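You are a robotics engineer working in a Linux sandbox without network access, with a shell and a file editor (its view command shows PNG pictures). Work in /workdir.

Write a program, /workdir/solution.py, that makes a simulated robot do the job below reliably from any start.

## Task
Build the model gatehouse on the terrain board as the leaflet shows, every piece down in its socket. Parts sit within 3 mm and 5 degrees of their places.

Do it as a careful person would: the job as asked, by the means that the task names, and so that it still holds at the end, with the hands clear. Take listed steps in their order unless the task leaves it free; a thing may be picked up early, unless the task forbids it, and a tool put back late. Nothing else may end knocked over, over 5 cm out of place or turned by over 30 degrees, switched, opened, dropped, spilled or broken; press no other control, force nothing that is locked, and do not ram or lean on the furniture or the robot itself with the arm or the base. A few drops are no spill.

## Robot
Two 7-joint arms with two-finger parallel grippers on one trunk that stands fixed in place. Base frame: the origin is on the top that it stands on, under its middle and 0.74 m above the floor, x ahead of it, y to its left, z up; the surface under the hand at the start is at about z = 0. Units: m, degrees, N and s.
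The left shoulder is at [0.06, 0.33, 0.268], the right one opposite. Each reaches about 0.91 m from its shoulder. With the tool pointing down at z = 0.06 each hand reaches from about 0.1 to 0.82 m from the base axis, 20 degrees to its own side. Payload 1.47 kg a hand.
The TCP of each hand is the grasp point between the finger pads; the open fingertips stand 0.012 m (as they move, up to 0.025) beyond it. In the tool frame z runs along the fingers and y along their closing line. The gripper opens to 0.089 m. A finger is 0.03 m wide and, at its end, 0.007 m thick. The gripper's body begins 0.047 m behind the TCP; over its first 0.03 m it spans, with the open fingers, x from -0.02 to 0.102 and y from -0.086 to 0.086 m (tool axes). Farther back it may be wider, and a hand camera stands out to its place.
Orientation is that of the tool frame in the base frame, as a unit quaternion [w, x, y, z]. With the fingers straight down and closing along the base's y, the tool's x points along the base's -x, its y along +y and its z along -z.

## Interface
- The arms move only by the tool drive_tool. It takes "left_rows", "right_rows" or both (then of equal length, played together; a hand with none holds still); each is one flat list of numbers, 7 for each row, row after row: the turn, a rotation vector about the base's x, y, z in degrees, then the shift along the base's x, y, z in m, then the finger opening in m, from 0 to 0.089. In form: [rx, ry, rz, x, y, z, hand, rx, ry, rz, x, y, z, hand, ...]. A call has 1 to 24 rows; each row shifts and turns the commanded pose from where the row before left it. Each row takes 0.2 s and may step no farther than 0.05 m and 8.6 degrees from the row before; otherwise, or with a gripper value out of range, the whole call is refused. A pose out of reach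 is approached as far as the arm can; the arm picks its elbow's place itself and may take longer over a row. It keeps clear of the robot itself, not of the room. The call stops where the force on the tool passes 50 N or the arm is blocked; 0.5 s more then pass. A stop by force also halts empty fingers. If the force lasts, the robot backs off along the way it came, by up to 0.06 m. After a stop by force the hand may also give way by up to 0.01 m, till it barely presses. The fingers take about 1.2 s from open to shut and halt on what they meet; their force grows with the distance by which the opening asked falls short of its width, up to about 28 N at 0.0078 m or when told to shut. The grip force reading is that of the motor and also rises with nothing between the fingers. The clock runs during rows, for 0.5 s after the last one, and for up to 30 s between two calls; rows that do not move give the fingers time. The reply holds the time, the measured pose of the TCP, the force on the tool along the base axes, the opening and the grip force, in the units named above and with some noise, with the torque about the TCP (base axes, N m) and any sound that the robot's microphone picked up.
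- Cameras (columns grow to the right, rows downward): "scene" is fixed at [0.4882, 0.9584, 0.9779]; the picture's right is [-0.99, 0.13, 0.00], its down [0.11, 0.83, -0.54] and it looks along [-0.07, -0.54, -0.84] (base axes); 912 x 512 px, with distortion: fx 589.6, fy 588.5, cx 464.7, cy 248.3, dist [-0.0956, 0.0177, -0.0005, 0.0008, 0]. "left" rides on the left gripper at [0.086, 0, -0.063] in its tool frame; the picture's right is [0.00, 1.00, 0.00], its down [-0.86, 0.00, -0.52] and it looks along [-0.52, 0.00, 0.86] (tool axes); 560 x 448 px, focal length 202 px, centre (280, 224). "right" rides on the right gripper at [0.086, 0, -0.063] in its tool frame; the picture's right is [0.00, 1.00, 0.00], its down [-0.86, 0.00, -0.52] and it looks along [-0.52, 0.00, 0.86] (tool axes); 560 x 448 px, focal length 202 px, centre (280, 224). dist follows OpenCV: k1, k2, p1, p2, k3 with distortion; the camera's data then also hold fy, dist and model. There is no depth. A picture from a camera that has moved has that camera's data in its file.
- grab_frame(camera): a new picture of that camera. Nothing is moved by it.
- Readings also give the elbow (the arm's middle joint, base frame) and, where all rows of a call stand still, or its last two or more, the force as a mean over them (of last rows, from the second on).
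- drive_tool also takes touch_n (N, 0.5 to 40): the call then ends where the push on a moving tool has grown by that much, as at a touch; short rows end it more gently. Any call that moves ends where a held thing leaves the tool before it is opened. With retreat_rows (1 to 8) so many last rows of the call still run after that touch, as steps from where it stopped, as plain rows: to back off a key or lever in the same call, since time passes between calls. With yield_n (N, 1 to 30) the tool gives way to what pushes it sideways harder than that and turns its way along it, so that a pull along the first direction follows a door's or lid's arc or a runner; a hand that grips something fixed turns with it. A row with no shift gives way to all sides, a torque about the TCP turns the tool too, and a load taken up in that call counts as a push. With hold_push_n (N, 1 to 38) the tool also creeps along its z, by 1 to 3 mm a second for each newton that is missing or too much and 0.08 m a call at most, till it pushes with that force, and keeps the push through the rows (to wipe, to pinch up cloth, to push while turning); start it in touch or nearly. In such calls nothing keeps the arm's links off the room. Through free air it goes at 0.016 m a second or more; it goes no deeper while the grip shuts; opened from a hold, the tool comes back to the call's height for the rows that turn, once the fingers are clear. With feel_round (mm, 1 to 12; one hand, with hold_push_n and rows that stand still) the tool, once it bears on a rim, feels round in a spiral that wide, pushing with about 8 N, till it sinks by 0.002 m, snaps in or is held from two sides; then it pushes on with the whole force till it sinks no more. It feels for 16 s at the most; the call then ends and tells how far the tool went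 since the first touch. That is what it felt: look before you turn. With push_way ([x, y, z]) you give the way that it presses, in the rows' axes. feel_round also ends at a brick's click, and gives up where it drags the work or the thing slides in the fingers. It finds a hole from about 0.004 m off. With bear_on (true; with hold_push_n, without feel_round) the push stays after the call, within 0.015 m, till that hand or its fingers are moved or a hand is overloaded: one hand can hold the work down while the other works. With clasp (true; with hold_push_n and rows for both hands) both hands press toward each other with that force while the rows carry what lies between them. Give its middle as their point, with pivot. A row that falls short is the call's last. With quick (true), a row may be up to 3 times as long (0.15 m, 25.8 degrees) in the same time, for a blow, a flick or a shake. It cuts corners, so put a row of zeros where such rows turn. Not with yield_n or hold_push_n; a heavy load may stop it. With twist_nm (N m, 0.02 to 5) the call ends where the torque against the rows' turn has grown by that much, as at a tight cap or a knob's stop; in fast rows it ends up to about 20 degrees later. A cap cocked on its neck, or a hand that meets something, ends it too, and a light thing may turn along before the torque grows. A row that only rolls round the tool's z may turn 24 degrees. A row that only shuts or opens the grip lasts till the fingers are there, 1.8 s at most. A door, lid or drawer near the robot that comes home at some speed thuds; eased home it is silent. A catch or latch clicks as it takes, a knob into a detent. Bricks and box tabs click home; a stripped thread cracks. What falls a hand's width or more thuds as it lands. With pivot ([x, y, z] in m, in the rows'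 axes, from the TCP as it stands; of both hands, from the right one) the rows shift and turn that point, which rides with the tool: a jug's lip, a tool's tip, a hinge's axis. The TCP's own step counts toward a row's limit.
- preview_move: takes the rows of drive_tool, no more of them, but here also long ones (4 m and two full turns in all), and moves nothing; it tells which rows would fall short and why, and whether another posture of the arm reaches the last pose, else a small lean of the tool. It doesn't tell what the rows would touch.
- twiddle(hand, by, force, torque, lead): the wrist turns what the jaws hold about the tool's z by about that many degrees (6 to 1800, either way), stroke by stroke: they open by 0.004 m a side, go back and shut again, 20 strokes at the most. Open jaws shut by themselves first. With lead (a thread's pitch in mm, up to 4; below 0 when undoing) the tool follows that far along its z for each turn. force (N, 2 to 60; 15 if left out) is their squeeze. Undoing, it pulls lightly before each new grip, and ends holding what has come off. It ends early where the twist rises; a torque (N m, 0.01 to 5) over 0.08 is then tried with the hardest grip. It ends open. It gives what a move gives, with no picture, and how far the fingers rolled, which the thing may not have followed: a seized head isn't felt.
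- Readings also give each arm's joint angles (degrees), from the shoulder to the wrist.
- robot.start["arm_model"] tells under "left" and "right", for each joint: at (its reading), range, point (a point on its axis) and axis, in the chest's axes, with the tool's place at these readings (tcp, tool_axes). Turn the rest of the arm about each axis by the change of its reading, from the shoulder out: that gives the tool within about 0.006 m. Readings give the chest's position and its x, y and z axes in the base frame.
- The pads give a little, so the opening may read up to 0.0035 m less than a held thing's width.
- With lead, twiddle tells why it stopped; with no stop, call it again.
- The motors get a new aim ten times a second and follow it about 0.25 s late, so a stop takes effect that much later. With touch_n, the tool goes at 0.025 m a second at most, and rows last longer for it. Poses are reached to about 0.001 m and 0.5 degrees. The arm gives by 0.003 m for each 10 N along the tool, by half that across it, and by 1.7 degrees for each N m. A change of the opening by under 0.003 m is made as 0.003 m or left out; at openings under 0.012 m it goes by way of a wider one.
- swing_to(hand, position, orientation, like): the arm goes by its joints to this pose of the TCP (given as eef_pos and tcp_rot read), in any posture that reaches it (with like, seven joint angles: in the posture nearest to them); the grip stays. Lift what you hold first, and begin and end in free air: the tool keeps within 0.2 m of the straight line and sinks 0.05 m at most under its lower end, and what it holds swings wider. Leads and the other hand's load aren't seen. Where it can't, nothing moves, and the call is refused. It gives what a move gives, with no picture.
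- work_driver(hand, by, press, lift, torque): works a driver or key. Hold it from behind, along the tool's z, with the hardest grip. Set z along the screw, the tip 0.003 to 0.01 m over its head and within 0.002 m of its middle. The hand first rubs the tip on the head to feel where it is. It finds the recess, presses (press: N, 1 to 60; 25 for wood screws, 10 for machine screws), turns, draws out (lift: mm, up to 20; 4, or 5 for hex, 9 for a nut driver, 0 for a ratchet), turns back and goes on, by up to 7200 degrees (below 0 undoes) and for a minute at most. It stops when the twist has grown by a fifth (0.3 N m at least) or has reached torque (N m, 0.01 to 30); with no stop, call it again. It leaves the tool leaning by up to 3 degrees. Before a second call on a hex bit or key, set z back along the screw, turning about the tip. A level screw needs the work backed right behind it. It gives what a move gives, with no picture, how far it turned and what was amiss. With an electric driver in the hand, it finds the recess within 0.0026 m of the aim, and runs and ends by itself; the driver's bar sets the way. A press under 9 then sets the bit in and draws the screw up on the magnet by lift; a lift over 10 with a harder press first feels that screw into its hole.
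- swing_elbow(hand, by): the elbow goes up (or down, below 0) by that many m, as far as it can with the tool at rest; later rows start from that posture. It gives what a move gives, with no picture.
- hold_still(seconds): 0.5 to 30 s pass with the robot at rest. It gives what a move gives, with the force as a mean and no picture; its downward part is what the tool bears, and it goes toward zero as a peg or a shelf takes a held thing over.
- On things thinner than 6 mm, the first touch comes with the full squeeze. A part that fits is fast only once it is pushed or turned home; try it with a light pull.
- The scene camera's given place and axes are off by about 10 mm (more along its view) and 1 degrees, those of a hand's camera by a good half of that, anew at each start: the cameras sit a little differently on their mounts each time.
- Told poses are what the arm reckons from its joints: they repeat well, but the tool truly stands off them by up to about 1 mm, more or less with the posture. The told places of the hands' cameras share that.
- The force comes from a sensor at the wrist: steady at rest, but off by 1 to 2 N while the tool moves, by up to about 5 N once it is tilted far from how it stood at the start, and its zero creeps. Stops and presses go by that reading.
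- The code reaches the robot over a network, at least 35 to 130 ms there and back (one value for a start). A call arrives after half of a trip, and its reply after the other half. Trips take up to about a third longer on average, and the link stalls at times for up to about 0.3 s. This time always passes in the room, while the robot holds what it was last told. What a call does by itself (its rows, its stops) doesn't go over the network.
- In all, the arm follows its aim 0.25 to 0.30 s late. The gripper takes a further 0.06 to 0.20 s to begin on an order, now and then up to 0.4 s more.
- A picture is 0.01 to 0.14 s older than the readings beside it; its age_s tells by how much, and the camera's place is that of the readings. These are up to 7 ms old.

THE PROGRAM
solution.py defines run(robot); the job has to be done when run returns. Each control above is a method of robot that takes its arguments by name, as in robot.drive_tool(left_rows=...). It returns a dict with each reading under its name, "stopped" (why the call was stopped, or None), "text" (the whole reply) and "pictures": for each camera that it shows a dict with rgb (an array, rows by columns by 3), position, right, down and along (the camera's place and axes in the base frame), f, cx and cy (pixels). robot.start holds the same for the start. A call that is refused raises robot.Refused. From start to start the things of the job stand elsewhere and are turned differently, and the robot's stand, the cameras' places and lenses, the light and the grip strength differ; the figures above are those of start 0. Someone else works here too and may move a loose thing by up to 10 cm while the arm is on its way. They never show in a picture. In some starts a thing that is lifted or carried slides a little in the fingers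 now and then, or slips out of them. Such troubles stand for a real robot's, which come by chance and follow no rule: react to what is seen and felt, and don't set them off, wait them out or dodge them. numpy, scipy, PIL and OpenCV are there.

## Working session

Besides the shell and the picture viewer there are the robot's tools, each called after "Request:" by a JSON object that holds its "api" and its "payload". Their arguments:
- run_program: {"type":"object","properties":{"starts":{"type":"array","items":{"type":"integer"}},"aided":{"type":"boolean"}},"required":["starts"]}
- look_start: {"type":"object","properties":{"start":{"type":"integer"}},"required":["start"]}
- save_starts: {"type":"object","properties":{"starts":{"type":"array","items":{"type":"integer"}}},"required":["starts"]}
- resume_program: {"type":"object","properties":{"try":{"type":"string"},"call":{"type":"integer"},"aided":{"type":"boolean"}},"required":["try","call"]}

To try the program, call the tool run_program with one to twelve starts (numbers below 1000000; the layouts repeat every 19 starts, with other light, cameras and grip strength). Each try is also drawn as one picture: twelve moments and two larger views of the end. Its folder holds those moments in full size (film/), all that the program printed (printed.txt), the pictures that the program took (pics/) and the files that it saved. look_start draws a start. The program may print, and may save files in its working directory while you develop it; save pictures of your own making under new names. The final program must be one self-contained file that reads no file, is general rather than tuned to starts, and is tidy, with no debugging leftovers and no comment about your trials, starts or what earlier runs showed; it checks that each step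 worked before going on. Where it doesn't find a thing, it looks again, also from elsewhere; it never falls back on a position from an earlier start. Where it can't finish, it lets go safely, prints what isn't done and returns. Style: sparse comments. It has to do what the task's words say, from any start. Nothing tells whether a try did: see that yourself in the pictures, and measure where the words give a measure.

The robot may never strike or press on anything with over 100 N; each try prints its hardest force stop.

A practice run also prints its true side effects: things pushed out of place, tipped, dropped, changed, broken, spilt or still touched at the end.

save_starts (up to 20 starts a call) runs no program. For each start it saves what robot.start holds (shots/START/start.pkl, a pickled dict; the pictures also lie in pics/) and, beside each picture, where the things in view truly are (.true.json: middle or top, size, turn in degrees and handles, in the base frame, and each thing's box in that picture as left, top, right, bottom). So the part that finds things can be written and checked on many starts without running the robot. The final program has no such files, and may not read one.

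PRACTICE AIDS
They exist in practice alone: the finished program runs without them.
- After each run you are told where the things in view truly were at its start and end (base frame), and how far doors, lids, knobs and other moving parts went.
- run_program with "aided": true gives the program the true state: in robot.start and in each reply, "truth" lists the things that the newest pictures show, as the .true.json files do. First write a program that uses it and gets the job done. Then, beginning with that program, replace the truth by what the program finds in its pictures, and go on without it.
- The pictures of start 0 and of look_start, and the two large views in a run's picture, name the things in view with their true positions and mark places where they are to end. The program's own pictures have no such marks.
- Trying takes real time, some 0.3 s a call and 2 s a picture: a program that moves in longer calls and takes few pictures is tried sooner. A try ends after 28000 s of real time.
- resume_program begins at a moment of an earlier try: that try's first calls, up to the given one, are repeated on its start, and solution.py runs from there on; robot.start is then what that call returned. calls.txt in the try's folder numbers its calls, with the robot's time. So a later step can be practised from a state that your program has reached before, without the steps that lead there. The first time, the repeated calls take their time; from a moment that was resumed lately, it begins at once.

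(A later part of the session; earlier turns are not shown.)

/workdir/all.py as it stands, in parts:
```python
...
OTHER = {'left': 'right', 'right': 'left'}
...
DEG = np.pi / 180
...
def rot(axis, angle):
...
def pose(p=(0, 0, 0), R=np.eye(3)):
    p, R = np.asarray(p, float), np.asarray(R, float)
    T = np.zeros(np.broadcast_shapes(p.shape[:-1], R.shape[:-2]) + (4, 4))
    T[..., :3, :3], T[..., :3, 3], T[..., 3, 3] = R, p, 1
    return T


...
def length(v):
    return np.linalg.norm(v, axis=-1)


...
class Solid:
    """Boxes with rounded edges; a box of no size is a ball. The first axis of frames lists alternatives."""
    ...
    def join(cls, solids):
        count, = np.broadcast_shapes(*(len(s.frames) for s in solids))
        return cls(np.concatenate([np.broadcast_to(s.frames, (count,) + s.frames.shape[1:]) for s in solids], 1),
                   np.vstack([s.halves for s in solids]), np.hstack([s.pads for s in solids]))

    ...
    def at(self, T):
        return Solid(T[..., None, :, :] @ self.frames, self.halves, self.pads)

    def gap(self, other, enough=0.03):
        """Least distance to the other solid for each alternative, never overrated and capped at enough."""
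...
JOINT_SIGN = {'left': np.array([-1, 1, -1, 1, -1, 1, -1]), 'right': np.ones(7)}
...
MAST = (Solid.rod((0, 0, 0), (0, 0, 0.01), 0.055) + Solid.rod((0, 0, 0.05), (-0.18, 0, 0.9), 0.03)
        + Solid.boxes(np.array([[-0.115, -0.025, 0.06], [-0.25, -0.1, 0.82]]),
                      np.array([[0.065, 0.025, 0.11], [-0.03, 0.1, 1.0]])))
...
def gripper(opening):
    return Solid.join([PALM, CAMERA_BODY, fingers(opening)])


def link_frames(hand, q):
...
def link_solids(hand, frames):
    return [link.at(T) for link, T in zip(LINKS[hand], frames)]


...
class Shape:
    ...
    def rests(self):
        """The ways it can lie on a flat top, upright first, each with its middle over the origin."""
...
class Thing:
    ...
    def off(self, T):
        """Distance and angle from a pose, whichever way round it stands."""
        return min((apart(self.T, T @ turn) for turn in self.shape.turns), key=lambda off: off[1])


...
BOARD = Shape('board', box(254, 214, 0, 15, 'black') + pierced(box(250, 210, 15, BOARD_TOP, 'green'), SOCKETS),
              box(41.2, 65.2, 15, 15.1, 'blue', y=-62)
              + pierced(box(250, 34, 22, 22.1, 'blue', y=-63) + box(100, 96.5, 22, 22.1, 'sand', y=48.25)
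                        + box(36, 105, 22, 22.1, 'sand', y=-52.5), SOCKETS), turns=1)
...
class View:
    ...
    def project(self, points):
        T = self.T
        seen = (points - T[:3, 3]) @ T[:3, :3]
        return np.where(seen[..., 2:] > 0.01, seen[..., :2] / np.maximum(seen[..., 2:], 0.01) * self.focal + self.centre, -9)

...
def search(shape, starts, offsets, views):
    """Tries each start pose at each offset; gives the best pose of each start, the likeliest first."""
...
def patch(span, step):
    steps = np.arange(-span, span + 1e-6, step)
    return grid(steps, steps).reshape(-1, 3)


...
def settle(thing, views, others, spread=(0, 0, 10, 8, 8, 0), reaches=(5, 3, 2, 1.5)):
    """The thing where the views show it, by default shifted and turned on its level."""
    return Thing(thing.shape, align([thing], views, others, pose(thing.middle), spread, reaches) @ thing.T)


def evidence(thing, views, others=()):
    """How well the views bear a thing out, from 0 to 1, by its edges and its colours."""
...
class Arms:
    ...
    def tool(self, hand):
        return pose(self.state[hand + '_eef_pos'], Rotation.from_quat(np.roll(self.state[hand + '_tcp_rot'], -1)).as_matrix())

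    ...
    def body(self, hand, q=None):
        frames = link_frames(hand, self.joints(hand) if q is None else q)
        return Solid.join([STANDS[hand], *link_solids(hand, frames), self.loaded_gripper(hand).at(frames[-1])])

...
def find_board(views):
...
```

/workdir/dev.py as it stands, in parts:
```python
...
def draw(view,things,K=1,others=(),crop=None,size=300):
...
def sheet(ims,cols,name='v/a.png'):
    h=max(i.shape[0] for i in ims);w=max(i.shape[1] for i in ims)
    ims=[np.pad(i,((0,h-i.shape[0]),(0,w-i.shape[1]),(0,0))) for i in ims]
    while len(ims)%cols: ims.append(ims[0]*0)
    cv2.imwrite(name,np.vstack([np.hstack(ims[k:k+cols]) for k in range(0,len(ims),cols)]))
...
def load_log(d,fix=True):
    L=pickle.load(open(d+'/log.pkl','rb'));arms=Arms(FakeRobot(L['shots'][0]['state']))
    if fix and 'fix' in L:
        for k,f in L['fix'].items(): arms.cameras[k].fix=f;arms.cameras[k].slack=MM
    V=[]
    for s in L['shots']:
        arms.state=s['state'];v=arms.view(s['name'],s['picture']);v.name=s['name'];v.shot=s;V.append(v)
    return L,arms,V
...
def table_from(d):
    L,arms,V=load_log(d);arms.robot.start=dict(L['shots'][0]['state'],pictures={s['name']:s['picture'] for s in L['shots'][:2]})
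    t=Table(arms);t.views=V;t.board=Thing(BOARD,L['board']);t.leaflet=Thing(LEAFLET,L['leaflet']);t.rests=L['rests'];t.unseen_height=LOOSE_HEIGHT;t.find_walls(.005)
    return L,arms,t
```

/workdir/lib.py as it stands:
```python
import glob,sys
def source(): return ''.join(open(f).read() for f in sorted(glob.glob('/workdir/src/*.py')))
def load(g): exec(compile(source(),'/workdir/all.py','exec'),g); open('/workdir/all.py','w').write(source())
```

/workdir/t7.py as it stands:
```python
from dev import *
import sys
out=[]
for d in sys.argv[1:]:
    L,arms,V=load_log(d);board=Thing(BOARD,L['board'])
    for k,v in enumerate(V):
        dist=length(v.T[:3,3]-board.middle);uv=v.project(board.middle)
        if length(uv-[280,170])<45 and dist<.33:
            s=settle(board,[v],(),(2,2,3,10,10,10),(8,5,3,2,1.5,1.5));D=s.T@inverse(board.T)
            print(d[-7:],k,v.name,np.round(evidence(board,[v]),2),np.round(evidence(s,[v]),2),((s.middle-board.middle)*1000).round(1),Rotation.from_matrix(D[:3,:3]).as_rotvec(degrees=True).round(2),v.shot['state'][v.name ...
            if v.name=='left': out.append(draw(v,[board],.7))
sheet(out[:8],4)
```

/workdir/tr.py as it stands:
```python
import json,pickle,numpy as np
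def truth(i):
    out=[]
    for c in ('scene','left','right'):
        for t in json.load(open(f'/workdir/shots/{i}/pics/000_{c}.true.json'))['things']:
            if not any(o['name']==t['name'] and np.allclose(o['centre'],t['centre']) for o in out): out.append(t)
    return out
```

Request:
{"api": "run_program", "payload": {"starts": [0,1,2,3,4,5,7,9,10,11], "aided": true}}

```text
start 0: the program ran to its end; ended at 169 s after 112 calls; force stops 0; side effects: none; picture: runs/008_start0/film.png
truly, at the start (base frame, m): grey tower storey middle [0.363, 0.5, 0.029], turned 62.0 degrees; grey tower storey middle [0.524, 0.164, 0.029], turned 70.0 degrees; beige tower storey middle [0.504, 0.676, 0.024], turned -56.0 degrees; beige tower storey middle [0.248, 0.186, 0.024], turned 107.0 degrees; beige tower storey middle [0.374, -0.001, 0.024], turned 143.0 degrees; battlement middle [0.654, 0.382, 0.015], turned 35.0 degrees; yellow banner middle [0.69, 0.57, 0.039], turned 20.0 degrees; red roof middle [0.129, 0.146, 0.029], turned 118.0 degrees; gate arch middle [0.617, 0.477, 0.035], turned 6.0 degrees; portcullis middle [0.479, 0.534, 0.044], turned -122.0 degrees; curtain wall middle [0.523, 0.427, 0.027], turned 32.0 degrees; curtain wall middle [0.063, 0.068, 0.027], turned 91.0 degrees; wooden bridge middle [0.587, 0.233, 0.009], turned -36.0 degrees; treasure chest middle [0.467, 0.06, 0.014], turned 154.0 degrees; masking tape middle [0.375, -0.304, 0.013], turned -120.0 degrees; slotted block middle [0.48, 0.534, 0.012], turned -122.0 degrees
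truly, at the end (base frame, m): grey tower storey middle [0.363, 0.5, 0.029], turned 62.0 degrees; grey tower storey middle [0.524, 0.164, 0.029], turned 70.0 degrees; beige tower storey middle [0.504, 0.676, 0.024], turned -56.0 degrees; beige tower storey middle [0.248, 0.186, 0.024], turned 107.0 degrees; beige tower storey middle [0.374, -0.001, 0.024], turned 143.0 degrees; battlement middle [0.654, 0.382, 0.015], turned 35.0 degrees; yellow banner middle [0.69, 0.57, 0.039], turned 20.0 degrees; red roof middle [0.129, 0.146, 0.029], turned 118.0 degrees; gate arch middle [0.617, 0.477, 0.035], turned 6.0 degrees; portcullis middle [0.479, 0.534, 0.044], turned -122.0 degrees; curtain wall middle [0.523, 0.427, 0.027], turned 32.0 degrees; curtain wall middle [0.063, 0.068, 0.027], turned 91.0 degrees; wooden bridge middle [0.587, 0.233, 0.009], turned -36.0 degrees; treasure chest middle [0.467, 0.06, 0.014], turned 154.0 degrees; gatehouse leaflet middle [0.657, 0.038, 0.133], turned -138.0 degrees; masking tape middle [0.375, -0.304, 0.013], turned -120.0 degrees
   swing off right 6 [138. -45.   1.  79.  -8. 113.  36.] [132.5, -45.4, 0.6, 79.5, -4.4, 112.8, 32.2] None
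   swing off right 5 [138. -19. -24.  53. -30. 115.  12.] [131.4, -17.7, -22.0, 53.7, -25.8, 114.2, 10.2] None
   swing off right 46 [ 84.  48. -26.  52.   6.  76.  66.] [108.1, 9.1, -45.6, 50.3, -8.3, 122.4, 22.4] None
board [ 0.3994  0.308  -0.0004] -134.82
left [0.9 1.7 2.5] [0.16 0.29 0.01]
right [ 0.2 -6.7 -5.1] [ 0.47 -0.21  0.37]
top [-0.758 -0.756  0.752  0.754] [-0.385 -0.381  0.505  0.509]
Traceback (most recent call last):
  File "solution.py", line 1143, in run
    table.make_way()
    ~~~~~~~~~~~~~~^^
  File "solution.py", line 986, in make_way
    self.arms.go(hand, self.rests[hand], self.world(hand))
    ~~~~~~~~~~~~^^^^^^^^^^^^^^^^^^^^^^^^^^^^^^^^^^^^^^^^^^
  File "solution.py", line 858, in go
    for q in self.route(hand, goal, world):
             ~~~~~~~~~~^^^^^^^^^^^^^^^^^^^
  File "solution.py", line 841, in route
    raise Trouble('there is no clear way')
<run_path>.Trouble: there is no clear way

views 27 calls [87] time 168.7 real 135 cpu 17

start 1: the program ran to its end; ended at 198 s after 117 calls; force stops 0; side effects: none; picture: runs/008_start1/film.png
truly, at the start (base frame, m): grey tower storey middle [0.563, 0.14, 0.029], turned -30.0 degrees; grey tower storey middle [0.146, -0.097, 0.029], turned 174.0 degrees; beige tower storey middle [0.532, 0.237, 0.024], turned -29.0 degrees; beige tower storey middle [0.265, -0.205, 0.024], turned -56.0 degrees; beige tower storey middle [0.047, 0.18, 0.024], turned -46.0 degrees; battlement middle [0.662, 0.256, 0.015], turned 106.0 degrees; yellow banner middle [0.232, 0.383, 0.039], turned 15.0 degrees; red roof middle [0.254, -0.061, 0.029], turned 149.0 degrees; gate arch middle [0.634, 0.485, 0.035], turned -34.0 degrees; portcullis middle [0.512, 0.396, 0.044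], turned -113.0 degrees; curtain wall middle [0.471, 0.478, 0.027], turned -122.0 degrees; curtain wall middle [0.375, -0.009, 0.027], turned -27.0 degrees; wooden bridge middle [0.119, 0.025, 0.009], turned -37.0 degrees; treasure chest middle [0.098, 0.08, 0.014], turned 54.0 degrees; gatehouse leaflet middle [0.607, -0.072, 0.133], turned -145.0 degrees; slotted block middle [0.513, 0.396, 0.012], turned -113.0 degrees
truly, at the end (base frame, m): grey tower storey middle [0.563, 0.14, 0.029], turned -30.0 degrees; grey tower storey middle [0.146, -0.097, 0.029], turned 174.0 degrees; beige tower storey middle [0.532, 0.237, 0.024], turned -29.0 degrees; beige tower storey middle [0.265, -0.205, 0.024], turned -56.0 degrees; beige tower storey middle [0.047, 0.18, 0.024], turned -46.0 degrees; battlement middle [0.662, 0.256, 0.015], turned 106.0 degrees; yellow banner middle [0.232, 0.383, 0.039], turned 15.0 degrees; red roof middle [0.254, -0.061, 0.029], turned 149.0 degrees; gate arch middle [0.634, 0.485, 0.035], turned -34.0 degrees; portcullis middle [0.512, 0.396, 0.044], turned -113.0 degrees; curtain wall middle [0.471, 0.478, 0.027], turned -122.0 degrees; curtain wall middle [0.375, -0.009, 0.027], turned -27.0 degrees; wooden bridge middle [0.119, 0.025, 0.009], turned -37.0 degrees; treasure chest middle [0.098, 0.08, 0.014], turned 54.0 degrees; masking tape middle [0.304, -0.445, 0.013], turned -120.0 degrees
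board [ 0.3295  0.1654 -0.0006] -135.09
left [ 1.2  5.  -4.7] [ 0.6  -0.09 -0.27]
right [-2.4  2.2 -5.1] [ 0.35 -0.21  0.17]
top [-0.751 -0.75   0.749  0.75 ] [-0.385 -0.382  0.515  0.518]
views 29 calls [90] time 198.1 real 149 cpu 17

start 2: the program ran to its end; ended at 176 s after 118 calls; force stops 0; side effects: none; picture: runs/008_start2/film.png
truly, at the start (base frame, m): grey tower storey middle [0.342, 0.615, 0.029], turned -87.0 degrees; grey tower storey middle [0.344, 0.082, 0.029], turned 30.0 degrees; beige tower storey middle [0.441, 0.781, 0.024], turned -34.0 degrees; beige tower storey middle [0.129, 0.222, 0.024], turned 93.0 degrees; beige tower storey middle [0.445, 0.061, 0.024], turned 95.0 degrees; battlement middle [0.136, 0.495, 0.015], turned -12.0 degrees; yellow banner middle [0.157, 0.592, 0.039], turned -172.0 degrees; red roof middle [0.3, -0.069, 0.029], turned -167.0 degrees; gate arch middle [0.593, 0.683, 0.035], turned -169.0 degrees; portcullis middle [0.269, 0.615, 0.044], turned -92.0 degrees; curtain wall middle [0.087, 0.67, 0.027], turned -25.0 degrees; wooden bridge middle [0.489, 0.378, 0.009], turned 69.0 degrees; treasure chest middle [0.558, -0.057, 0.014], turned 83.0 degrees; gatehouse leaflet middle [0.672, 0.254, 0.133], turned -96.0 degrees; masking tape middle [0.73, -0.1, 0.013], turned -75.0 degrees; terrain board middle [0.315, 0.35, 0.011], turned -90.0 degrees
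truly, at the end (base frame, m): grey tower storey middle [0.342, 0.615, 0.029], turned -87.0 degrees; grey tower storey middle [0.344, 0.082, 0.029], turned 30.0 degrees; beige tower storey middle [0.441, 0.781, 0.024], turned -34.0 degrees; beige tower storey middle [0.129, 0.222, 0.024], turned 93.0 degrees; beige tower storey middle [0.445, 0.061, 0.024], turned 95.0 degrees; battlement middle [0.136, 0.495, 0.015], turned -12.0 degrees; yellow banner middle [0.157, 0.592, 0.039], turned -172.0 degrees; red roof middle [0.3, -0.069, 0.029], turned -167.0 degrees; gate arch middle [0.593, 0.683, 0.035], turned -169.0 degrees; portcullis middle [0.269, 0.615, 0.044], turned -92.0 degrees; curtain wall middle [0.087, 0.67, 0.027], turned -25.0 degrees; curtain wall middle [0.168, 0.03, 0.027], turned -171.0 degrees; wooden bridge middle [0.489, 0.378, 0.009], turned 69.0 degrees; treasure chest middle [0.558, -0.057, 0.014], turned 83.0 degrees
board [0.3147 0.3497 0.0026] -89.69
left [-10.9 -13.3   6.1] [-2.69  0.95  0.46]
right [ 0.7  2.2 -4.9] [ 0.17 -0.15 -0.23]
top [-0.767 -0.762  0.753  0.757] [-0.399 -0.391  0.511  0.519]
views 30 calls [90] time 176.2 real 132 cpu 13

start 3: the program ran to its end; ended at 167 s after 112 calls; force stops 0; side effects: none; picture: runs/008_start3/film.png
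truly, at the start (base frame, m): grey tower storey middle [0.573, 0.233, 0.029], turned 123.0 degrees; grey tower storey middle [0.269, -0.055, 0.029], turned 152.0 degrees; beige tower storey middle [0.579, 0.55, 0.024], turned 80.0 degrees; beige tower storey middle [0.158, -0.04, 0.024], turned 146.0 degrees; battlement middle [0.718, 0.258, 0.015], turned 166.0 degrees; yellow banner middle [0.592, 0.401, 0.039], turned -128.0 degrees; red roof middle [0.192, -0.273, 0.029], turned 160.0 degrees; gate arch middle [0.514, 0.302, 0.035], turned 105.0 degrees; portcullis middle [0.486, 0.402, 0.044], turned -110.0 degrees; curtain wall middle [0.63, 0.497, 0.027], turned -36.0 degrees; curtain wall middle [0.078, -0.095, 0.027], turned -136.0 degrees; wooden bridge middle [0.214, -0.171, 0.009], turned -37.0 degrees; treasure chest middle [0.004, -0.132, 0.014], turned 86.0 degrees; terrain board middle [0.329, 0.166, 0.011], turned -135.0 degrees; gatehouse leaflet middle [0.611, -0.023, 0.133], turned -137.0 degrees; slotted block middle [0.487, 0.402, 0.012], turned -110.0 degrees
truly, at the end (base frame, m): grey tower storey middle [0.573, 0.233, 0.029], turned 123.0 degrees; grey tower storey middle [0.269, -0.055, 0.029], turned 152.0 degrees; beige tower storey middle [0.579, 0.55, 0.024], turned 80.0 degrees; beige tower storey middle [0.079, 0.179, 0.024], turned -68.0 degrees; beige tower storey middle [0.158, -0.04, 0.024], turned 146.0 degrees; battlement middle [0.718, 0.258, 0.015], turned 166.0 degrees; yellow banner middle [0.592, 0.401, 0.039], turned -128.0 degrees; red roof middle [0.192, -0.273, 0.029], turned 160.0 degrees; gate arch middle [0.514, 0.302, 0.035], turned 105.0 degrees; portcullis middle [0.486, 0.402, 0.044], turned -110.0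 degrees; curtain wall middle [0.63, 0.497, 0.027], turned -36.0 degrees; curtain wall middle [0.078, -0.095, 0.027], turned -136.0 degrees; wooden bridge middle [0.214, -0.171, 0.009], turned -37.0 degrees; treasure chest middle [0.004, -0.132, 0.014], turned 86.0 degrees
board [ 0.3293  0.1656 -0.0004] -135.38
left [ 4.  -5.   3.3] [-0.04 -0.34  0.15]
right [ 0.2  4.8 14.2] [-0.71 -0.19  0.08]
top [-0.75  -0.744  0.75   0.756] [-0.396 -0.386  0.514  0.524]
views 29 calls [85] time 167.4 real 141 cpu 20

start 4: the program ran to its end; ended at 190 s after 122 calls; force stops 0; side effects: none; picture: runs/008_start4/film.png
truly, at the start (base frame, m): grey tower storey middle [0.513, 0.578, 0.029], turned -2.0 degrees; grey tower storey middle [0.529, 0.035, 0.029], turned -26.0 degrees; beige tower storey middle [0.374, 0.537, 0.024], turned 67.0 degrees; beige tower storey middle [0.13, 0.073, 0.024], turned -125.0 degrees; beige tower storey middle [0.362, 0.033, 0.024], turned -2.0 degrees; battlement middle [0.14, 0.453, 0.015], turned -80.0 degrees; yellow banner middle [0.493, 0.494, 0.039], turned 31.0 degrees; red roof middle [0.577, -0.062, 0.029], turned 3.0 degrees; gate arch middle [0.475, 0.41, 0.035], turned -42.0 degrees; portcullis middle [0.284, 0.559, 0.044], turned -90.0 degrees; curtain wall middle [0.286, 0.452, 0.027], turned 71.0 degrees; curtain wall middle [0.485, 0.253, 0.027], turned 9.0 degrees; wooden bridge middle [0.427, -0.231, 0.009], turned -107.0 degrees; treasure chest middle [0.485, -0.07, 0.014], turned 9.0 degrees; slotted block middle [0.285, 0.559, 0.012], turned -90.0 degrees; gatehouse leaflet middle [0.679, 0.256, 0.133], turned -89.0 degrees
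truly, at the end (base frame, m): grey tower storey middle [0.513, 0.578, 0.029], turned -2.0 degrees; grey tower storey middle [0.529, 0.035, 0.029], turned -26.0 degrees; beige tower storey middle [0.374, 0.537, 0.024], turned 67.0 degrees; beige tower storey middle [0.13, 0.073, 0.024], turned -125.0 degrees; beige tower storey middle [0.362, 0.033, 0.024], turned -2.0 degrees; battlement middle [0.14, 0.453, 0.015], turned -80.0 degrees; yellow banner middle [0.493, 0.494, 0.039], turned 31.0 degrees; red roof middle [0.577, -0.062, 0.029], turned 3.0 degrees; gate arch middle [0.475, 0.41, 0.035], turned -42.0 degrees; portcullis middle [0.284, 0.559, 0.044], turned -90.0 degrees; curtain wall middle [0.286, 0.452, 0.027], turned 71.0 degrees; curtain wall middle [0.485, 0.253, 0.027], turned 9.0 degrees; wooden bridge middle [0.427, -0.231, 0.009], turned -107.0 degrees; treasure chest middle [0.485, -0.07, 0.014], turned 9.0 degrees
board [ 3.147e-01  2.498e-01 -3.000e-04] -90.13
left [ 0.6  1.9 -6.5] [-0.47 -0.03 -0.07]
right [ 0.3 -1.4 -3.7] [ 0.14 -0.25 -0.81]
top [-0.755 -0.753  0.755  0.757] [-0.389 -0.385  0.511  0.515]
views 31 calls [93] time 189.9 real 145 cpu 14

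start 5: the program ran to its end; ended at 182 s after 127 calls; force stops 0; side effects: none; picture: runs/008_start5/film.png
truly, at the start (base frame, m): grey tower storey middle [0.487, 0.704, 0.029], turned -27.0 degrees; grey tower storey middle [0.108, 0.164, 0.029], turned -98.0 degrees; beige tower storey middle [0.034, 0.475, 0.024], turned 50.0 degrees; beige tower storey middle [0.177, -0.067, 0.024], turned -8.0 degrees; beige tower storey middle [0.365, 0.101, 0.024], turned -93.0 degrees; battlement middle [0.345, 0.516, 0.015], turned -112.0 degrees; yellow banner middle [0.385, 0.622, 0.039], turned -91.0 degrees; red roof middle [0.435, 0.202, 0.029], turned -106.0 degrees; gate arch middle [0.322, 0.754, 0.035], turned 108.0 degrees; portcullis middle [0.187, 0.62, 0.044], turned -115.0 degrees; curtain wall middle [0.47, 0.54, 0.027], turned 41.0 degrees; curtain wall middle [0.332, 0.026, 0.027], turned 77.0 degrees; wooden bridge middle [0.44, 0.065, 0.009], turned 12.0 degrees; treasure chest middle [0.244, -0.153, 0.014], turned 167.0 degrees; slotted block middle [0.187, 0.62, 0.012], turned -115.0 degrees; masking tape middle [0.68, -0.15, 0.013], turned -75.0 degrees
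truly, at the end (base frame, m): grey tower storey middle [0.487, 0.704, 0.029], turned -27.0 degrees; grey tower storey middle [0.108, 0.164, 0.029], turned -98.0 degrees; beige tower storey middle [0.034, 0.475, 0.024], turned 50.0 degrees; beige tower storey middle [0.177, -0.067, 0.024], turned -8.0 degrees; beige tower storey middle [0.365, 0.101, 0.024], turned -93.0 degrees; battlement middle [0.345, 0.516, 0.015], turned -112.0 degrees; yellow banner middle [0.385, 0.622, 0.039], turned -91.0 degrees; red roof middle [0.435, 0.202, 0.029], turned -106.0 degrees; gate arch middle [0.322, 0.754, 0.035], turned 108.0 degrees; portcullis middle [0.187, 0.62, 0.044], turned -115.0 degrees; curtain wall middle [0.47, 0.54, 0.027], turned 41.0 degrees; curtain wall middle [0.332, 0.026, 0.027], turned 77.0 degrees; wooden bridge middle [0.44, 0.065, 0.009], turned 12.0 degrees; treasure chest middle [0.244, -0.153, 0.014], turned 167.0 degrees
   swing off right 25 [  71.   45.    0.   56.   -0.   78. -139.] [66.2, 52.5, -3.2, 52.5, -24.9, 89.8, -129.7] None
   swing off right 36 [  80.   44.  -16.   59.   11.   78. -114.] [66.2, 52.5, -3.2, 52.5, -24.9, 89.8, -129.7] None
   swing off right 76 [ 80.  40. -15.  66.  10.  75. -54.] [66.2, 52.5, -3.2, 52.5, -24.9, 89.8, -129.7] None
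   swing off right 39 [  72.   46.    0.   55.   -0.   79. -168.] [66.2, 52.5, -3.2, 52.5, -24.9, 89.8, -129.7] None
   swing off right 93 [ 66.  46.   9.  56.  -7.  79. -46.] [69.7, 48.4, 1.8, 57.3, -1.6, 74.4, -138.8] None
   swing off right 110 [ 62.  47.  18.  56. -13.  80. -28.] [69.7, 48.4, 1.8, 57.3, -1.6, 74.4, -138.8] None
   swing off right 61 [ 66.  46.   9.  56.  -7.  79. -16.] [67.2, 47.2, 7.3, 56.7, -5.4, 76.6, -76.7] None
board [ 0.2658  0.2995 -0.0005] -89.52
left [-0.3 -1.7 -1.9] [-0.7   0.27 -0.24]
right [ 1.5  3.6 -2.4] [-0.7   0.37 -1.19]
top [-0.754 -0.746  0.756  0.764] [-0.384 -0.371  0.516  0.529]
views 29 calls [100] time 181.7 real 134 cpu 13

start 7: the program ran to its end; ended at 72 s after 49 calls; force stops 0; side effects: none; picture: runs/008_start7/film.png
truly, at the start (base frame, m): grey tower storey middle [0.165, -0.245, 0.029], turned 37.0 degrees; grey tower storey middle [0.537, -0.186, 0.029], turned 147.0 degrees; beige tower storey middle [0.468, -0.093, 0.024], turned -58.0 degrees; beige tower storey middle [0.611, -0.66, 0.024], turned -90.0 degrees; beige tower storey middle [0.58, -0.506, 0.024], turned 22.0 degrees; battlement middle [0.153, 0.044, 0.015], turned -74.0 degrees; yellow banner middle [0.223, -0.213, 0.039], turned -112.0 degrees; red roof middle [0.638, -0.267, 0.029], turned 50.0 degrees; gate arch middle [0.02, -0.183, 0.035], turned -160.0 degrees; portcullis middle [0.143, -0.129, 0.044], turned -44.0 degrees; curtain wall middle [0.275, -0.125, 0.027], turned -132.0 degrees; curtain wall middle [0.294, -0.554, 0.027], turned 45.0 degrees; wooden bridge middle [0.806, -0.549, 0.009], turned -9.0 degrees; treasure chest middle [0.585, -0.399, 0.014], turned -120.0 degrees; gatehouse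 leaflet middle [0.622, -0.008, 0.133], turned -45.0 degrees; terrain board middle [0.4, -0.307, 0.011], turned -45.0 degrees
truly, at the end (base frame, m): grey tower storey middle [0.165, -0.245, 0.029], turned 37.0 degrees; grey tower storey middle [0.537, -0.186, 0.029], turned 147.0 degrees; beige tower storey middle [0.468, -0.093, 0.024], turned -58.0 degrees; beige tower storey middle [0.611, -0.66, 0.024], turned -90.0 degrees; beige tower storey middle [0.58, -0.506, 0.024], turned 22.0 degrees; battlement middle [0.153, 0.044, 0.015], turned -74.0 degrees; yellow banner middle [0.223, -0.213, 0.039], turned -112.0 degrees; red roof middle [0.638, -0.267, 0.029], turned 50.0 degrees; gate arch middle [0.02, -0.183, 0.035], turned -160.0 degrees; portcullis middle [0.143, -0.129, 0.044], turned -44.0 degrees; curtain wall middle [0.275, -0.125, 0.027], turned -132.0 degrees; curtain wall middle [0.294, -0.554, 0.027], turned 45.0 degrees; wooden bridge middle [0.806, -0.549, 0.009], turned -9.0 degrees; treasure chest middle [0.585, -0.399, 0.014], turned -120.0 degrees; slotted block middle [0.144, -0.129, 0.012], turned -44.0 degrees
board [ 0.3994 -0.3071  0.0011] -44.82
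left [2.9 4.9 4.3] [ 0.23 -0.22 -0.15]
right [0. 0. 0.] [0. 0. 0.]
top [-0.755 -0.752  0.755  0.758] [-0.386 -0.382  0.514  0.518]
Traceback (most recent call last):
  File "solution.py", line 1143, in run
    table.make_way()
    ~~~~~~~~~~~~~~^^
  File "solution.py", line 986, in make_way
    self.arms.go(hand, self.rests[hand], self.world(hand))
    ~~~~~~~~~~~~^^^^^^^^^^^^^^^^^^^^^^^^^^^^^^^^^^^^^^^^^^
  File "solution.py", line 858, in go
    for q in self.route(hand, goal, world):
             ~~~~~~~~~~^^^^^^^^^^^^^^^^^^^
  File "solution.py", line 841, in route
    raise Trouble('there is no clear way')
<run_path>.Trouble: there is no clear way

views 15 calls [36] time 71.9 real 140 cpu 70

start 9: the program ran to its end; ended at 188 s after 125 calls; force stops 0; side effects: none; picture: runs/008_start9/film.png
truly, at the start (base frame, m): grey tower storey middle [0.246, 0.442, 0.029], turned 162.0 degrees; grey tower storey middle [0.557, 0.019, 0.029], turned -98.0 degrees; beige tower storey middle [0.5, 0.366, 0.024], turned 30.0 degrees; beige tower storey middle [0.414, -0.207, 0.024], turned -164.0 degrees; beige tower storey middle [0.244, 0.012, 0.024], turned -178.0 degrees; battlement middle [0.495, 0.616, 0.015], turned -73.0 degrees; yellow banner middle [0.191, 0.524, 0.039], turned 156.0 degrees; red roof middle [0.4, 0.047, 0.029], turned -108.0 degrees; gate arch middle [0.177, 0.631, 0.035], turned 114.0 degrees; portcullis middle [0.311, 0.562, 0.044], turned -72.0 degrees; curtain wall middle [0.092, 0.433, 0.027], turned 88.0 degrees; curtain wall middle [0.337, -0.138, 0.027], turned 162.0 degrees; wooden bridge middle [0.505, 0.205, 0.009], turned -149.0 degrees; treasure chest middle [0.473, 0.033, 0.014], turned -57.0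 degrees; terrain board middle [0.315, 0.25, 0.011], turned -90.0 degrees; slotted block middle [0.312, 0.562, 0.012], turned -72.0 degrees
truly, at the end (base frame, m): grey tower storey middle [0.246, 0.442, 0.029], turned 162.0 degrees; grey tower storey middle [0.557, 0.019, 0.029], turned -98.0 degrees; beige tower storey middle [0.5, 0.366, 0.024], turned 30.0 degrees; beige tower storey middle [0.414, -0.207, 0.024], turned -164.0 degrees; beige tower storey middle [0.244, 0.012, 0.024], turned -178.0 degrees; battlement middle [0.495, 0.616, 0.015], turned -73.0 degrees; yellow banner middle [0.191, 0.524, 0.039], turned 156.0 degrees; red roof middle [0.4, 0.047, 0.029], turned -108.0 degrees; gate arch middle [0.177, 0.631, 0.035], turned 114.0 degrees; portcullis middle [0.311, 0.562, 0.044], turned -72.0 degrees; curtain wall middle [0.092, 0.433, 0.027], turned 88.0 degrees; curtain wall middle [0.337, -0.138, 0.027], turned 162.0 degrees; wooden bridge middle [0.505, 0.205, 0.009], turned -149.0 degrees; treasure chest middle [0.473, 0.033, 0.014], turned -57.0 degrees
board [ 0.3153  0.2494 -0.0017] -89.85
left [3.5 0.2 3.8] [-0.24  0.47  0.24]
right [-0.3  3.3 -8. ] [-0.38  1.    0.24]
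top [-0.761 -0.759  0.739  0.741] [-0.378 -0.374  0.512  0.516]
views 31 calls [96] time 188.3 real 130 cpu 13

start 10: the program ran to its end; ended at 169 s after 111 calls; force stops 0; side effects: none; picture: runs/008_start10/film.png
truly, at the start (base frame, m): grey tower storey middle [0.23, 0.361, 0.029], turned 82.0 degrees; grey tower storey middle [0.268, -0.124, 0.029], turned 120.0 degrees; beige tower storey middle [0.443, 0.429, 0.024], turned 176.0 degrees; beige tower storey middle [0.075, -0.101, 0.024], turned 56.0 degrees; battlement middle [0.491, 0.204, 0.015], turned -97.0 degrees; yellow banner middle [0.636, 0.272, 0.039], turned 115.0 degrees; red roof middle [-0.013, 0.128, 0.029], turned -42.0 degrees; gate arch middle [0.52, 0.1, 0.035], turned 13.0 degrees; portcullis middle [0.348, 0.277, 0.044], turned -131.0 degrees; curtain wall middle [0.41, 0.241, 0.027], turned -9.0 degrees; curtain wall middle [0.109, -0.021, 0.027], turned 35.0 degrees; wooden bridge middle [0.288, -0.32, 0.009], turned -22.0 degrees; gatehouse leaflet middle [0.507, -0.121, 0.133], turned -136.0 degrees; slotted block middle [0.349, 0.276, 0.012], turned -131.0 degrees; terrain board middle [0.258, 0.096, 0.011], turned -135.0 degrees
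truly, at the end (base frame, m): grey tower storey middle [0.23, 0.361, 0.029], turned 82.0 degrees; grey tower storey middle [0.268, -0.124, 0.029], turned 120.0 degrees; beige tower storey middle [0.443, 0.429, 0.024], turned 176.0 degrees; beige tower storey middle [0.075, -0.101, 0.024], turned 56.0 degrees; beige tower storey middle [-0.027, -0.145, 0.024], turned 34.0 degrees; battlement middle [0.491, 0.204, 0.015], turned -97.0 degrees; yellow banner middle [0.636, 0.272, 0.039], turned 115.0 degrees; red roof middle [-0.013, 0.128, 0.029], turned -42.0 degrees; gate arch middle [0.52, 0.1, 0.035], turned 13.0 degrees; portcullis middle [0.348, 0.277, 0.044], turned -131.0 degrees; curtain wall middle [0.41, 0.241, 0.027], turned -9.0 degrees; curtain wall middle [0.109, -0.021, 0.027], turned 35.0 degrees; wooden bridge middle [0.288, -0.32, 0.009], turned -22.0 degrees; treasure chest middle [0.122, -0.173, 0.014], turned 135.0 degrees; gatehouse leaflet middle [0.507, -0.121, 0.133], turned -136.0 degrees
board [ 0.2576  0.0957 -0.0006] -134.93
left [ 3.3 -2.6  5.4] [-0.04 -0.75 -0.19]
right [-1.1 -5.8  6.4] [-0.17  0.14 -0.16]
top [-0.751 -0.75   0.749  0.75 ] [-0.393 -0.391  0.507  0.509]
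views 28 calls [85] time 169.4 real 142 cpu 26

start 11: the program ran to its end; ended at 186 s after 125 calls; force stops 0; side effects: none; picture: runs/008_start11/film.png
truly, at the start (base frame, m): grey tower storey middle [0.385, 0.135, 0.029], turned 162.0 degrees; grey tower storey middle [0.696, 0.178, 0.029], turned 137.0 degrees; beige tower storey middle [0.176, -0.004, 0.024], turned -44.0 degrees; beige tower storey middle [0.826, 0.17, 0.024], turned -80.0 degrees; beige tower storey middle [0.801, -0.082, 0.024], turned 149.0 degrees; battlement middle [0.269, -0.131, 0.015], turned 95.0 degrees; yellow banner middle [0.103, -0.03, 0.039], turned -93.0 degrees; red roof middle [0.518, 0.16, 0.029], turned 47.0 degrees; gate arch middle [0.024, -0.205, 0.035], turned 177.0 degrees; portcullis middle [0.165, -0.083, 0.044], turned 3.0 degrees; curtain wall middle [0.143, -0.179, 0.027], turned 81.0 degrees; curtain wall middle [0.862, -0.033, 0.027], turned 178.0 degrees; wooden bridge middle [0.626, -0.244, 0.009], turned 30.0 degrees; treasure chest middle [0.698, 0.014, 0.014], turned -59.0 degrees; terrain board middle [0.5, -0.035, 0.011], turned 0.0 degrees; gatehouse leaflet middle [0.579, 0.335, 0.133], turned -2.0 degrees
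truly, at the end (base frame, m): grey tower storey middle [0.385, 0.135, 0.029], turned 162.0 degrees; grey tower storey middle [0.696, 0.178, 0.029], turned 137.0 degrees; beige tower storey middle [0.176, -0.004, 0.024], turned -44.0 degrees; beige tower storey middle [0.826, 0.17, 0.024], turned -80.0 degrees; beige tower storey middle [0.801, -0.082, 0.024], turned 149.0 degrees; battlement middle [0.269, -0.131, 0.015], turned 95.0 degrees; yellow banner middle [0.103, -0.03, 0.039], turned -93.0 degrees; red roof middle [0.518, 0.16, 0.029], turned 47.0 degrees; gate arch middle [0.024, -0.205, 0.035], turned 177.0 degrees; portcullis middle [0.165, -0.083, 0.044], turned 3.0 degrees; curtain wall middle [0.143, -0.179, 0.027], turned 81.0 degrees; curtain wall middle [0.862, -0.033, 0.027], turned 178.0 degrees; wooden bridge middle [0.626, -0.244, 0.009], turned 30.0 degrees; treasure chest middle [0.698, 0.014, 0.014], turned -59.0 degrees; gatehouse leaflet middle [0.579, 0.335, 0.133], turned -2.0 degrees
board [ 0.4998 -0.0346 -0.0006] 0.13
left [-2.3  4.2 -7.9] [ 0.53  0.3  -0.81]
right [-3.2  0.8 -6.3] [-0.47 -0.35  0.36]
top [-0.749 -0.747  0.751  0.753] [-0.387 -0.384  0.513  0.516]
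views 32 calls [95] time 185.8 real 138 cpu 12
```

```bash
cd /workdir; cat > t9.py <<'EOF'
from dev import *
def gaps(arms,t,hand,qs):
    q=np.radians(qs)*JOINT_SIGN[hand];F=link_frames(hand,q);tool=gripper(np.array(.089)).at(F[-1]);links=Solid.join(link_solids(hand,F))
    o=arms.body(OTHER[hand],t.rests[OTHER[hand]])
    for n,w in (('other',o),('mast',MAST),('leaflet',t.leaflet.bounds),('walls',Solid.join(t.walls))): print('  ',n,(links.gap(w,.2)*1000).round(),(tool.gap(w,.2)*1000).round())
    print('  tcp',F[-1][:,:3,3].round(2).tolist())
L,arms,t=table_from('runs/008_start5');print({h:np.degrees(q).round() for h,q in t.rests.items()})
gaps(arms,t,'right',[[71,45,0,56,0,78,-139],[66.2,52.5,-3.2,52.5,-24.9,89.8,-129.7],[80,44,-16,59,11,78,-114],[80,40,-15,66,10,75,-54],[72,46,0,55,0,79,-168],[66,46,9,56,-7,79,-46],[69.7,48.4,1.8,57.3,-1.6,74.4,-138.8],[62,47,18,56,-13,80,-28],[66,46,9,56,-7,79,-16],[67.2,47.2,7.3,56.7,-5.4,76.6,-76.7]])
L,arms,t=table_from('runs/008_start0');print({h:np.degrees(q).round() for h,q in t.rests.items()})
gaps(arms,t,'right',[[138,-45,1,79,-8,113,36],[138,-19,-24,53,-30,115,12],[84,48,-26,52,6,76,66],[108.1,9.1,-45.6,50.3,-8.3,122.4,22.4],np.degrees(t.rests['right'])])
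print([s['state']['right_joint angles'] for s in L['shots'][-9:]])
L,arms,t=table_from('runs/008_start7');print({h:np.degrees(q).round() for h,q in t.rests.items()})
gaps(arms,t,'left',[L['shots'][-1]['state']['left_joint angles'],np.degrees(t.rests['left'])*JOINT_SIGN['left']]);print(L['shots'][-1]['state']['right_joint angles'],L['shots'][-1]['state']['left_joint angles'])
EOF
python3 t9.py; python3 t7.py runs/008_start2 runs/008_start9 runs/008_start5 | cut -c1-100
```

```text
{'left': array([150., -30.,   0., 110.,   0., 100.,   0.]), 'right': array([  0., -30.,   0., 110.,   0., 100.,   0.])}
   other [ 28. 105.  20.  27.  18.  35.  41.  31.  35.  35.] [ 35. 168.  23.  36.  32.  43.  43.  31.  40.  27.]
   mast [161. 156. 139. 146. 156. 163. 161. 162. 163. 162.] [200. 200. 200. 200. 200. 200. 200. 200. 200. 200.]
   leaflet [200. 200. 200. 200. 200. 200. 200. 200. 200. 200.] [200. 149. 200. 200. 200. 200. 200. 200. 200. 200.]
   walls [95. 95. 95. 95. 95. 95. 95. 95. 95. 95.] [200. 200. 200. 200. 200. 200. 200. 200. 200. 200.]
  tcp [[0.28, 0.31, 0.2], [0.43, 0.19, 0.16], [0.28, 0.3, 0.2], [0.28, 0.29, 0.2], [0.27, 0.31, 0.2], [0.28, 0.3, 0.19], [0.29, 0.31, 0.16], [0.27, 0.3, 0.19], [0.28, 0.3, 0.19], [0.28, 0.31, 0.18]]
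{'left': array([120., -30.,   0., 110.,   0., 100.,   0.]), 'right': array([135., -30.,   0., 110.,   0., 100.,   0.])}
   other [200. 200.  41. 200. 200.] [200. 200.  50. 109. 200.]
   mast [152.  79. 126. 137.  46.] [ 51.  70. 200. 200.  12.]
   leaflet [200. 200. 200. 200. 200.] [200. 200. 200. 200. 200.]
   walls [22. 22. 52. 31. 22.] [ 78. 200. 200. 200.  53.]
  tcp [[-0.03, -0.21, 0.68], [0.12, -0.02, 0.71], [0.33, 0.31, 0.23], [0.25, 0.03, 0.56], [-0.15, -0.12, 0.44]]
[[135.8, -29.8, -0.6, 109.8, -0.1, 100.0, 0.3], [135.7, -29.8, -0.6, 109.8, -0.1, 100.0, 0.3], [135.7, -29.8, -0.5, 109.8, -0.1, 100.0, 0.3], [135.7, -29.8, -0.5, 109.8, -0.1, 100.0, 0.4], [135.7, -29.8, -0.5, 109.8, -0.1, 100.0, 0.3], [135.7, -29.8, -0.5, 109.8, -0.1, 100.0, 0.3], [76.1, 46.4, -10.1, 52.3, -7.1, 76.6, 70.8], [68.3, -12.2, 17.6, 133.2, -5.1, 71.0, 147.5], [54.5, -7.3, -17.0, 133.0, -16.0, 43.0, -131.9]]
{'left': array([-135.,  -30.,    0.,  110.,    0.,  100.,    0.]), 'right': array([-120.,  -30.,    0.,  110.,    0.,  100.,    0.])}
   other [ 75. 200.] [110. 200.]
   mast [111.  46.] [27. 12.]
   leaflet [200. 200.] [200. 200.]
   walls [50. 22.] [200.  53.]
  tcp [[0.11, -0.02, 0.2], [-0.15, 0.12, 0.44]]
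[-114.9, -29.6, -3.2, 109.4, -1.6, 100.3, 2.0] [71.8, -9.6, 10.6, 129.9, -0.2, 74.2, -8.0]
_start2 8 left [0.43 0.79] [0.88 0.8 ] [-1.  -0.2  2.5] [ 2.36 -0.01 -0.42] [-35.0, -22.8, 13.5, 144
_start2 9 left [0.27 0.74] [0.89 0.77] [2.5 4.5 1. ] [-2.26  1.93  0.09] [-20.4, -22.9, 10.8, 148.9,
_start2 10 left [0.32 0.72] [0.89 0.75] [1.4 3.4 1.6] [-2.22  1.94  0.11] [-9.3, -21.3, -1.0, 142.0,
_start2 11 left [0.28 0.73] [0.9  0.78] [2.6 4.6 0.9] [-2.23  1.88  0.09] [-5.5, -22.7, -3.4, 149.1,
_start2 12 left [0.32 0.89] [0.86 0.93] [-2.4  2.9  2.2] [-1.74 -1.41  0.18] [-17.7, -51.9, -9.5, 15
_start2 13 left [0.52 0.85] [0.87 0.87] [0.8 0.1 3.1] [1.54 1.97 0.15] [-0.6, -28.4, 13.5, 142.0, -5
_start2 26 right [0.7  0.82] [0.9  0.82] [ 0.7 -0.7 -0. ] [-0.14 -0.07  0.06] [61.6, 30.7, 5.8, 85.8
_start2 27 right [0.78 0.93] [0.93 0.94] [ 0.4  0.2 -0.1] [-0.6  -0.18  0.01] [66.9, 41.8, 1.2, 72.1
_start2 28 right [0.72 0.88] [0.88 0.88] [ 0.9  0.1 -0.3] [-0.47 -0.25 -0.09] [64.9, 43.9, -2.1, 61.
_start2 29 right [0.76 0.88] [0.91 0.87] [0.7 0.  0. ] [-0.11 -0.11  0.  ] [68.6, 58.0, 3.6, 40.0, -
_start9 8 left [0.83 0.82] [0.91 0.82] [-0.6  0.1  0.2] [ 0.14 -0.42 -0.01] [-0.4, -17.7, 4.1, 140.2
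_start9 9 left [0.89 0.86] [0.93 0.87] [-0.   0.4  0.1] [ 0.11  0.1  -0.03] [10.6, -19.4, 9.4, 146.0
_start9 10 left [0.87 0.75] [0.88 0.75] [-0.4  0.2  0. ] [-0.35  0.04  0.01] [1.6, -30.9, -0.6, 150.
_start9 11 left [0.89 0.9 ] [0.94 0.91] [-0.4  0.1  0. ] [ 0.27 -0.17 -0.05] [17.2, -29.3, 13.2, 154
_start9 24 right [0.5  0.85] [0.9  0.86] [-0.7  0.3 -4.1] [-0.46 -0.44  0.04] [58.8, 12.1, 9.0, 113.
_start9 25 right [0.54 0.89] [0.94 0.93] [-1.2  4.5 -3.2] [0.31 0.32 0.26] [55.6, 23.4, 9.5, 102.3, 
_start9 26 right [0.43 0.74] [0.88 0.8 ] [-4.   2.4 -3.2] [-0.08  0.44  0.22] [55.8, 33.6, 2.9, 77.2
_start9 27 right [0.56 0.93] [0.93 0.93] [ 2.  -0.2 -3.6] [ 0.21 -0.42  0.33] [71.6, 39.1, 1.5, 73.0
_start5 8 left [0.85 0.8 ] [0.87 0.8 ] [-0.2 -0.   0.2] [ 0.21  0.17 -0.02] [-21.3, -34.4, 4.3, 153.
_start5 9 left [0.83 0.76] [0.84 0.77] [-0.2  0.  -0.1] [-0.07  0.02  0.02] [-3.3, -31.5, 7.5, 155.2
_start5 10 left [0.75 0.77] [0.77 0.77] [-0.4  0.2  0.4] [-0.14 -0.01  0.03] [-12.7, -51.6, -5.3, 16
_start5 11 left [0.82 0.87] [0.84 0.87] [-0.2 -0.2 -0. ] [ 0.07  0.04 -0.03] [12.9, -37.5, 5.4, 159.
_start5 24 right [0.85 0.86] [0.9  0.86] [ 0.5 -0.  -0. ] [0.11 0.01 0.  ] [60.6, 18.7, 8.9, 104.4, 
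_start5 25 right [0.84 0.88] [0.93 0.89] [ 0.3 -0.  -0.2] [ 0.18 -0.41 -0.16] [62.7, 32.2, 6.3, 87.4
_start5 26 right [0.88 0.92] [0.93 0.92] [0.3 0.2 0. ] [-0.25 -0.13 -0.03] [69.7, 48.4, 1.8, 57.3, -
_start5 27 right [0.89 0.89] [0.89 0.9 ] [-0.1  0.1 -0. ] [ 0.15 -0.06  0.02] [56.9, 41.0, -8.4, 66.
```

```bash
cd /workdir; cat > t10.py <<'EOF'
from dev import *
import sys
out=[]
for d in sys.argv[1:]:
    L,arms,V=load_log(d,False);true=Thing(BOARD,L['board']);board=find_board(V[:8]);print(d,np.round(board.off(true.T),3))
    for k,v in enumerate(V):
        dist=length(v.T[:3,3]-board.middle);uv=v.project(board.middle)
        if length(uv-[280,170])<45 and dist<.33 and k>7:
            T = search(BOARD, [board.T @ pose(R=rot(2, a * DEG)) for a in range(-4, 5, 2)], patch(0.04, 0.004), [v])[0][1]
            s = settle(Thing(BOARD, T), [v], (), (2, 2, 3, 10, 10, 10), (8, 5, 3, 2, 1.5, 1.5));e=evidence(s,[v])
            print(k,v.name,np.round(e,2),((T[:3,3]-true.T[:3,3])*1000).round(),((s.middle-true.middle)*1000).round(1))
            if e[0]<.7: out.append(draw(v,[s],.6))
sheet(out[:4],4)
EOF
python3 t10.py runs/008_start2 runs/008_start9 runs/008_start3
```

```text
runs/008_start2 [0.006 0.011]
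8 left [0.88 0.81] [-8.  3. -3.] [-6.9  2.5 11.3]
9 left [0.49 0.73] [-0. -9. -3.] [ 0.8 -9.5 -1.3]
10 left [0.47 0.71] [-0. -1. -3.] [ 1.2 -1.3  4.7]
11 left [0.51 0.73] [-0. -9. -3.] [ 0.9 -9.4 -1.4]
12 left [0.87 0.93] [-0.  7. -3.] [-0.6 11.3  8.9]
13 left [0.87 0.87] [-8. -5. -3.] [-0.9 -8.3  9.2]
26 right [0.9  0.82] [-0. -1. -3.] [ 0.9 -0.7 -5.3]
27 right [0.93 0.94] [-0.  3. -3.] [ 0.4  2.8 -4.7]
28 right [0.89 0.88] [-0.  3. -3.] [-0.6  2.3 -4.9]
29 right [0.91 0.87] [-0. -1. -3.] [ 0.1 -1.1 -5.1]
runs/008_start9 [0.004 0.003]
8 left [0.91 0.82] [ 1. -7.  2.] [ 0.3 -6.2  3.8]
9 left [0.93 0.87] [5. 5. 2.] [5.9 3.3 2.1]
10 left [0.88 0.75] [-3.  5.  2.] [-3.5  6.4  2. ]
11 left [0.94 0.91] [ 5. -3.  2.] [ 5.1 -3.5  2. ]
24 right [0.9  0.86] [1. 5. 2.] [ -3.4   5.1 -12.6]
25 right [0.59 0.84] [ 5. -7.  2.] [ 4.5 -3.7 -4. ]
26 right [0.57 0.75] [5. 1. 2.] [ 2.2  5.6 -7.1]
27 right [0.52 0.85] [1. 5. 2.] [ 0.3  2.5 -0.1]
runs/008_start3 [0.015 0.002]
8 left [0.91 0.86] [5. 0. 0.] [ 4.4 -0.3  4.7]
9 left [0.9  0.79] [-3.  4.  0.] [-0.8  3.3  6. ]
10 left [0.92 0.93] [-3. -4.  0.] [-3.  -0.6  6.3]
11 left [0.89 0.88] [1. 4. 0.] [2.4 1.3 5.6]
21 right [0.92 0.83] [-7. 12.  0.] [-5.6 10.2 12.1]
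22 right [0.94 0.91] [-11.  -8.   0.] [-13.6  -7.7   4.9]
23 right [0.89 0.73] [13. -8.  0.] [14.  -8.6  4.5]
24 right [0.92 0.86] [ 5. 12.  0.] [ 8.4 13.3  5.2]
```

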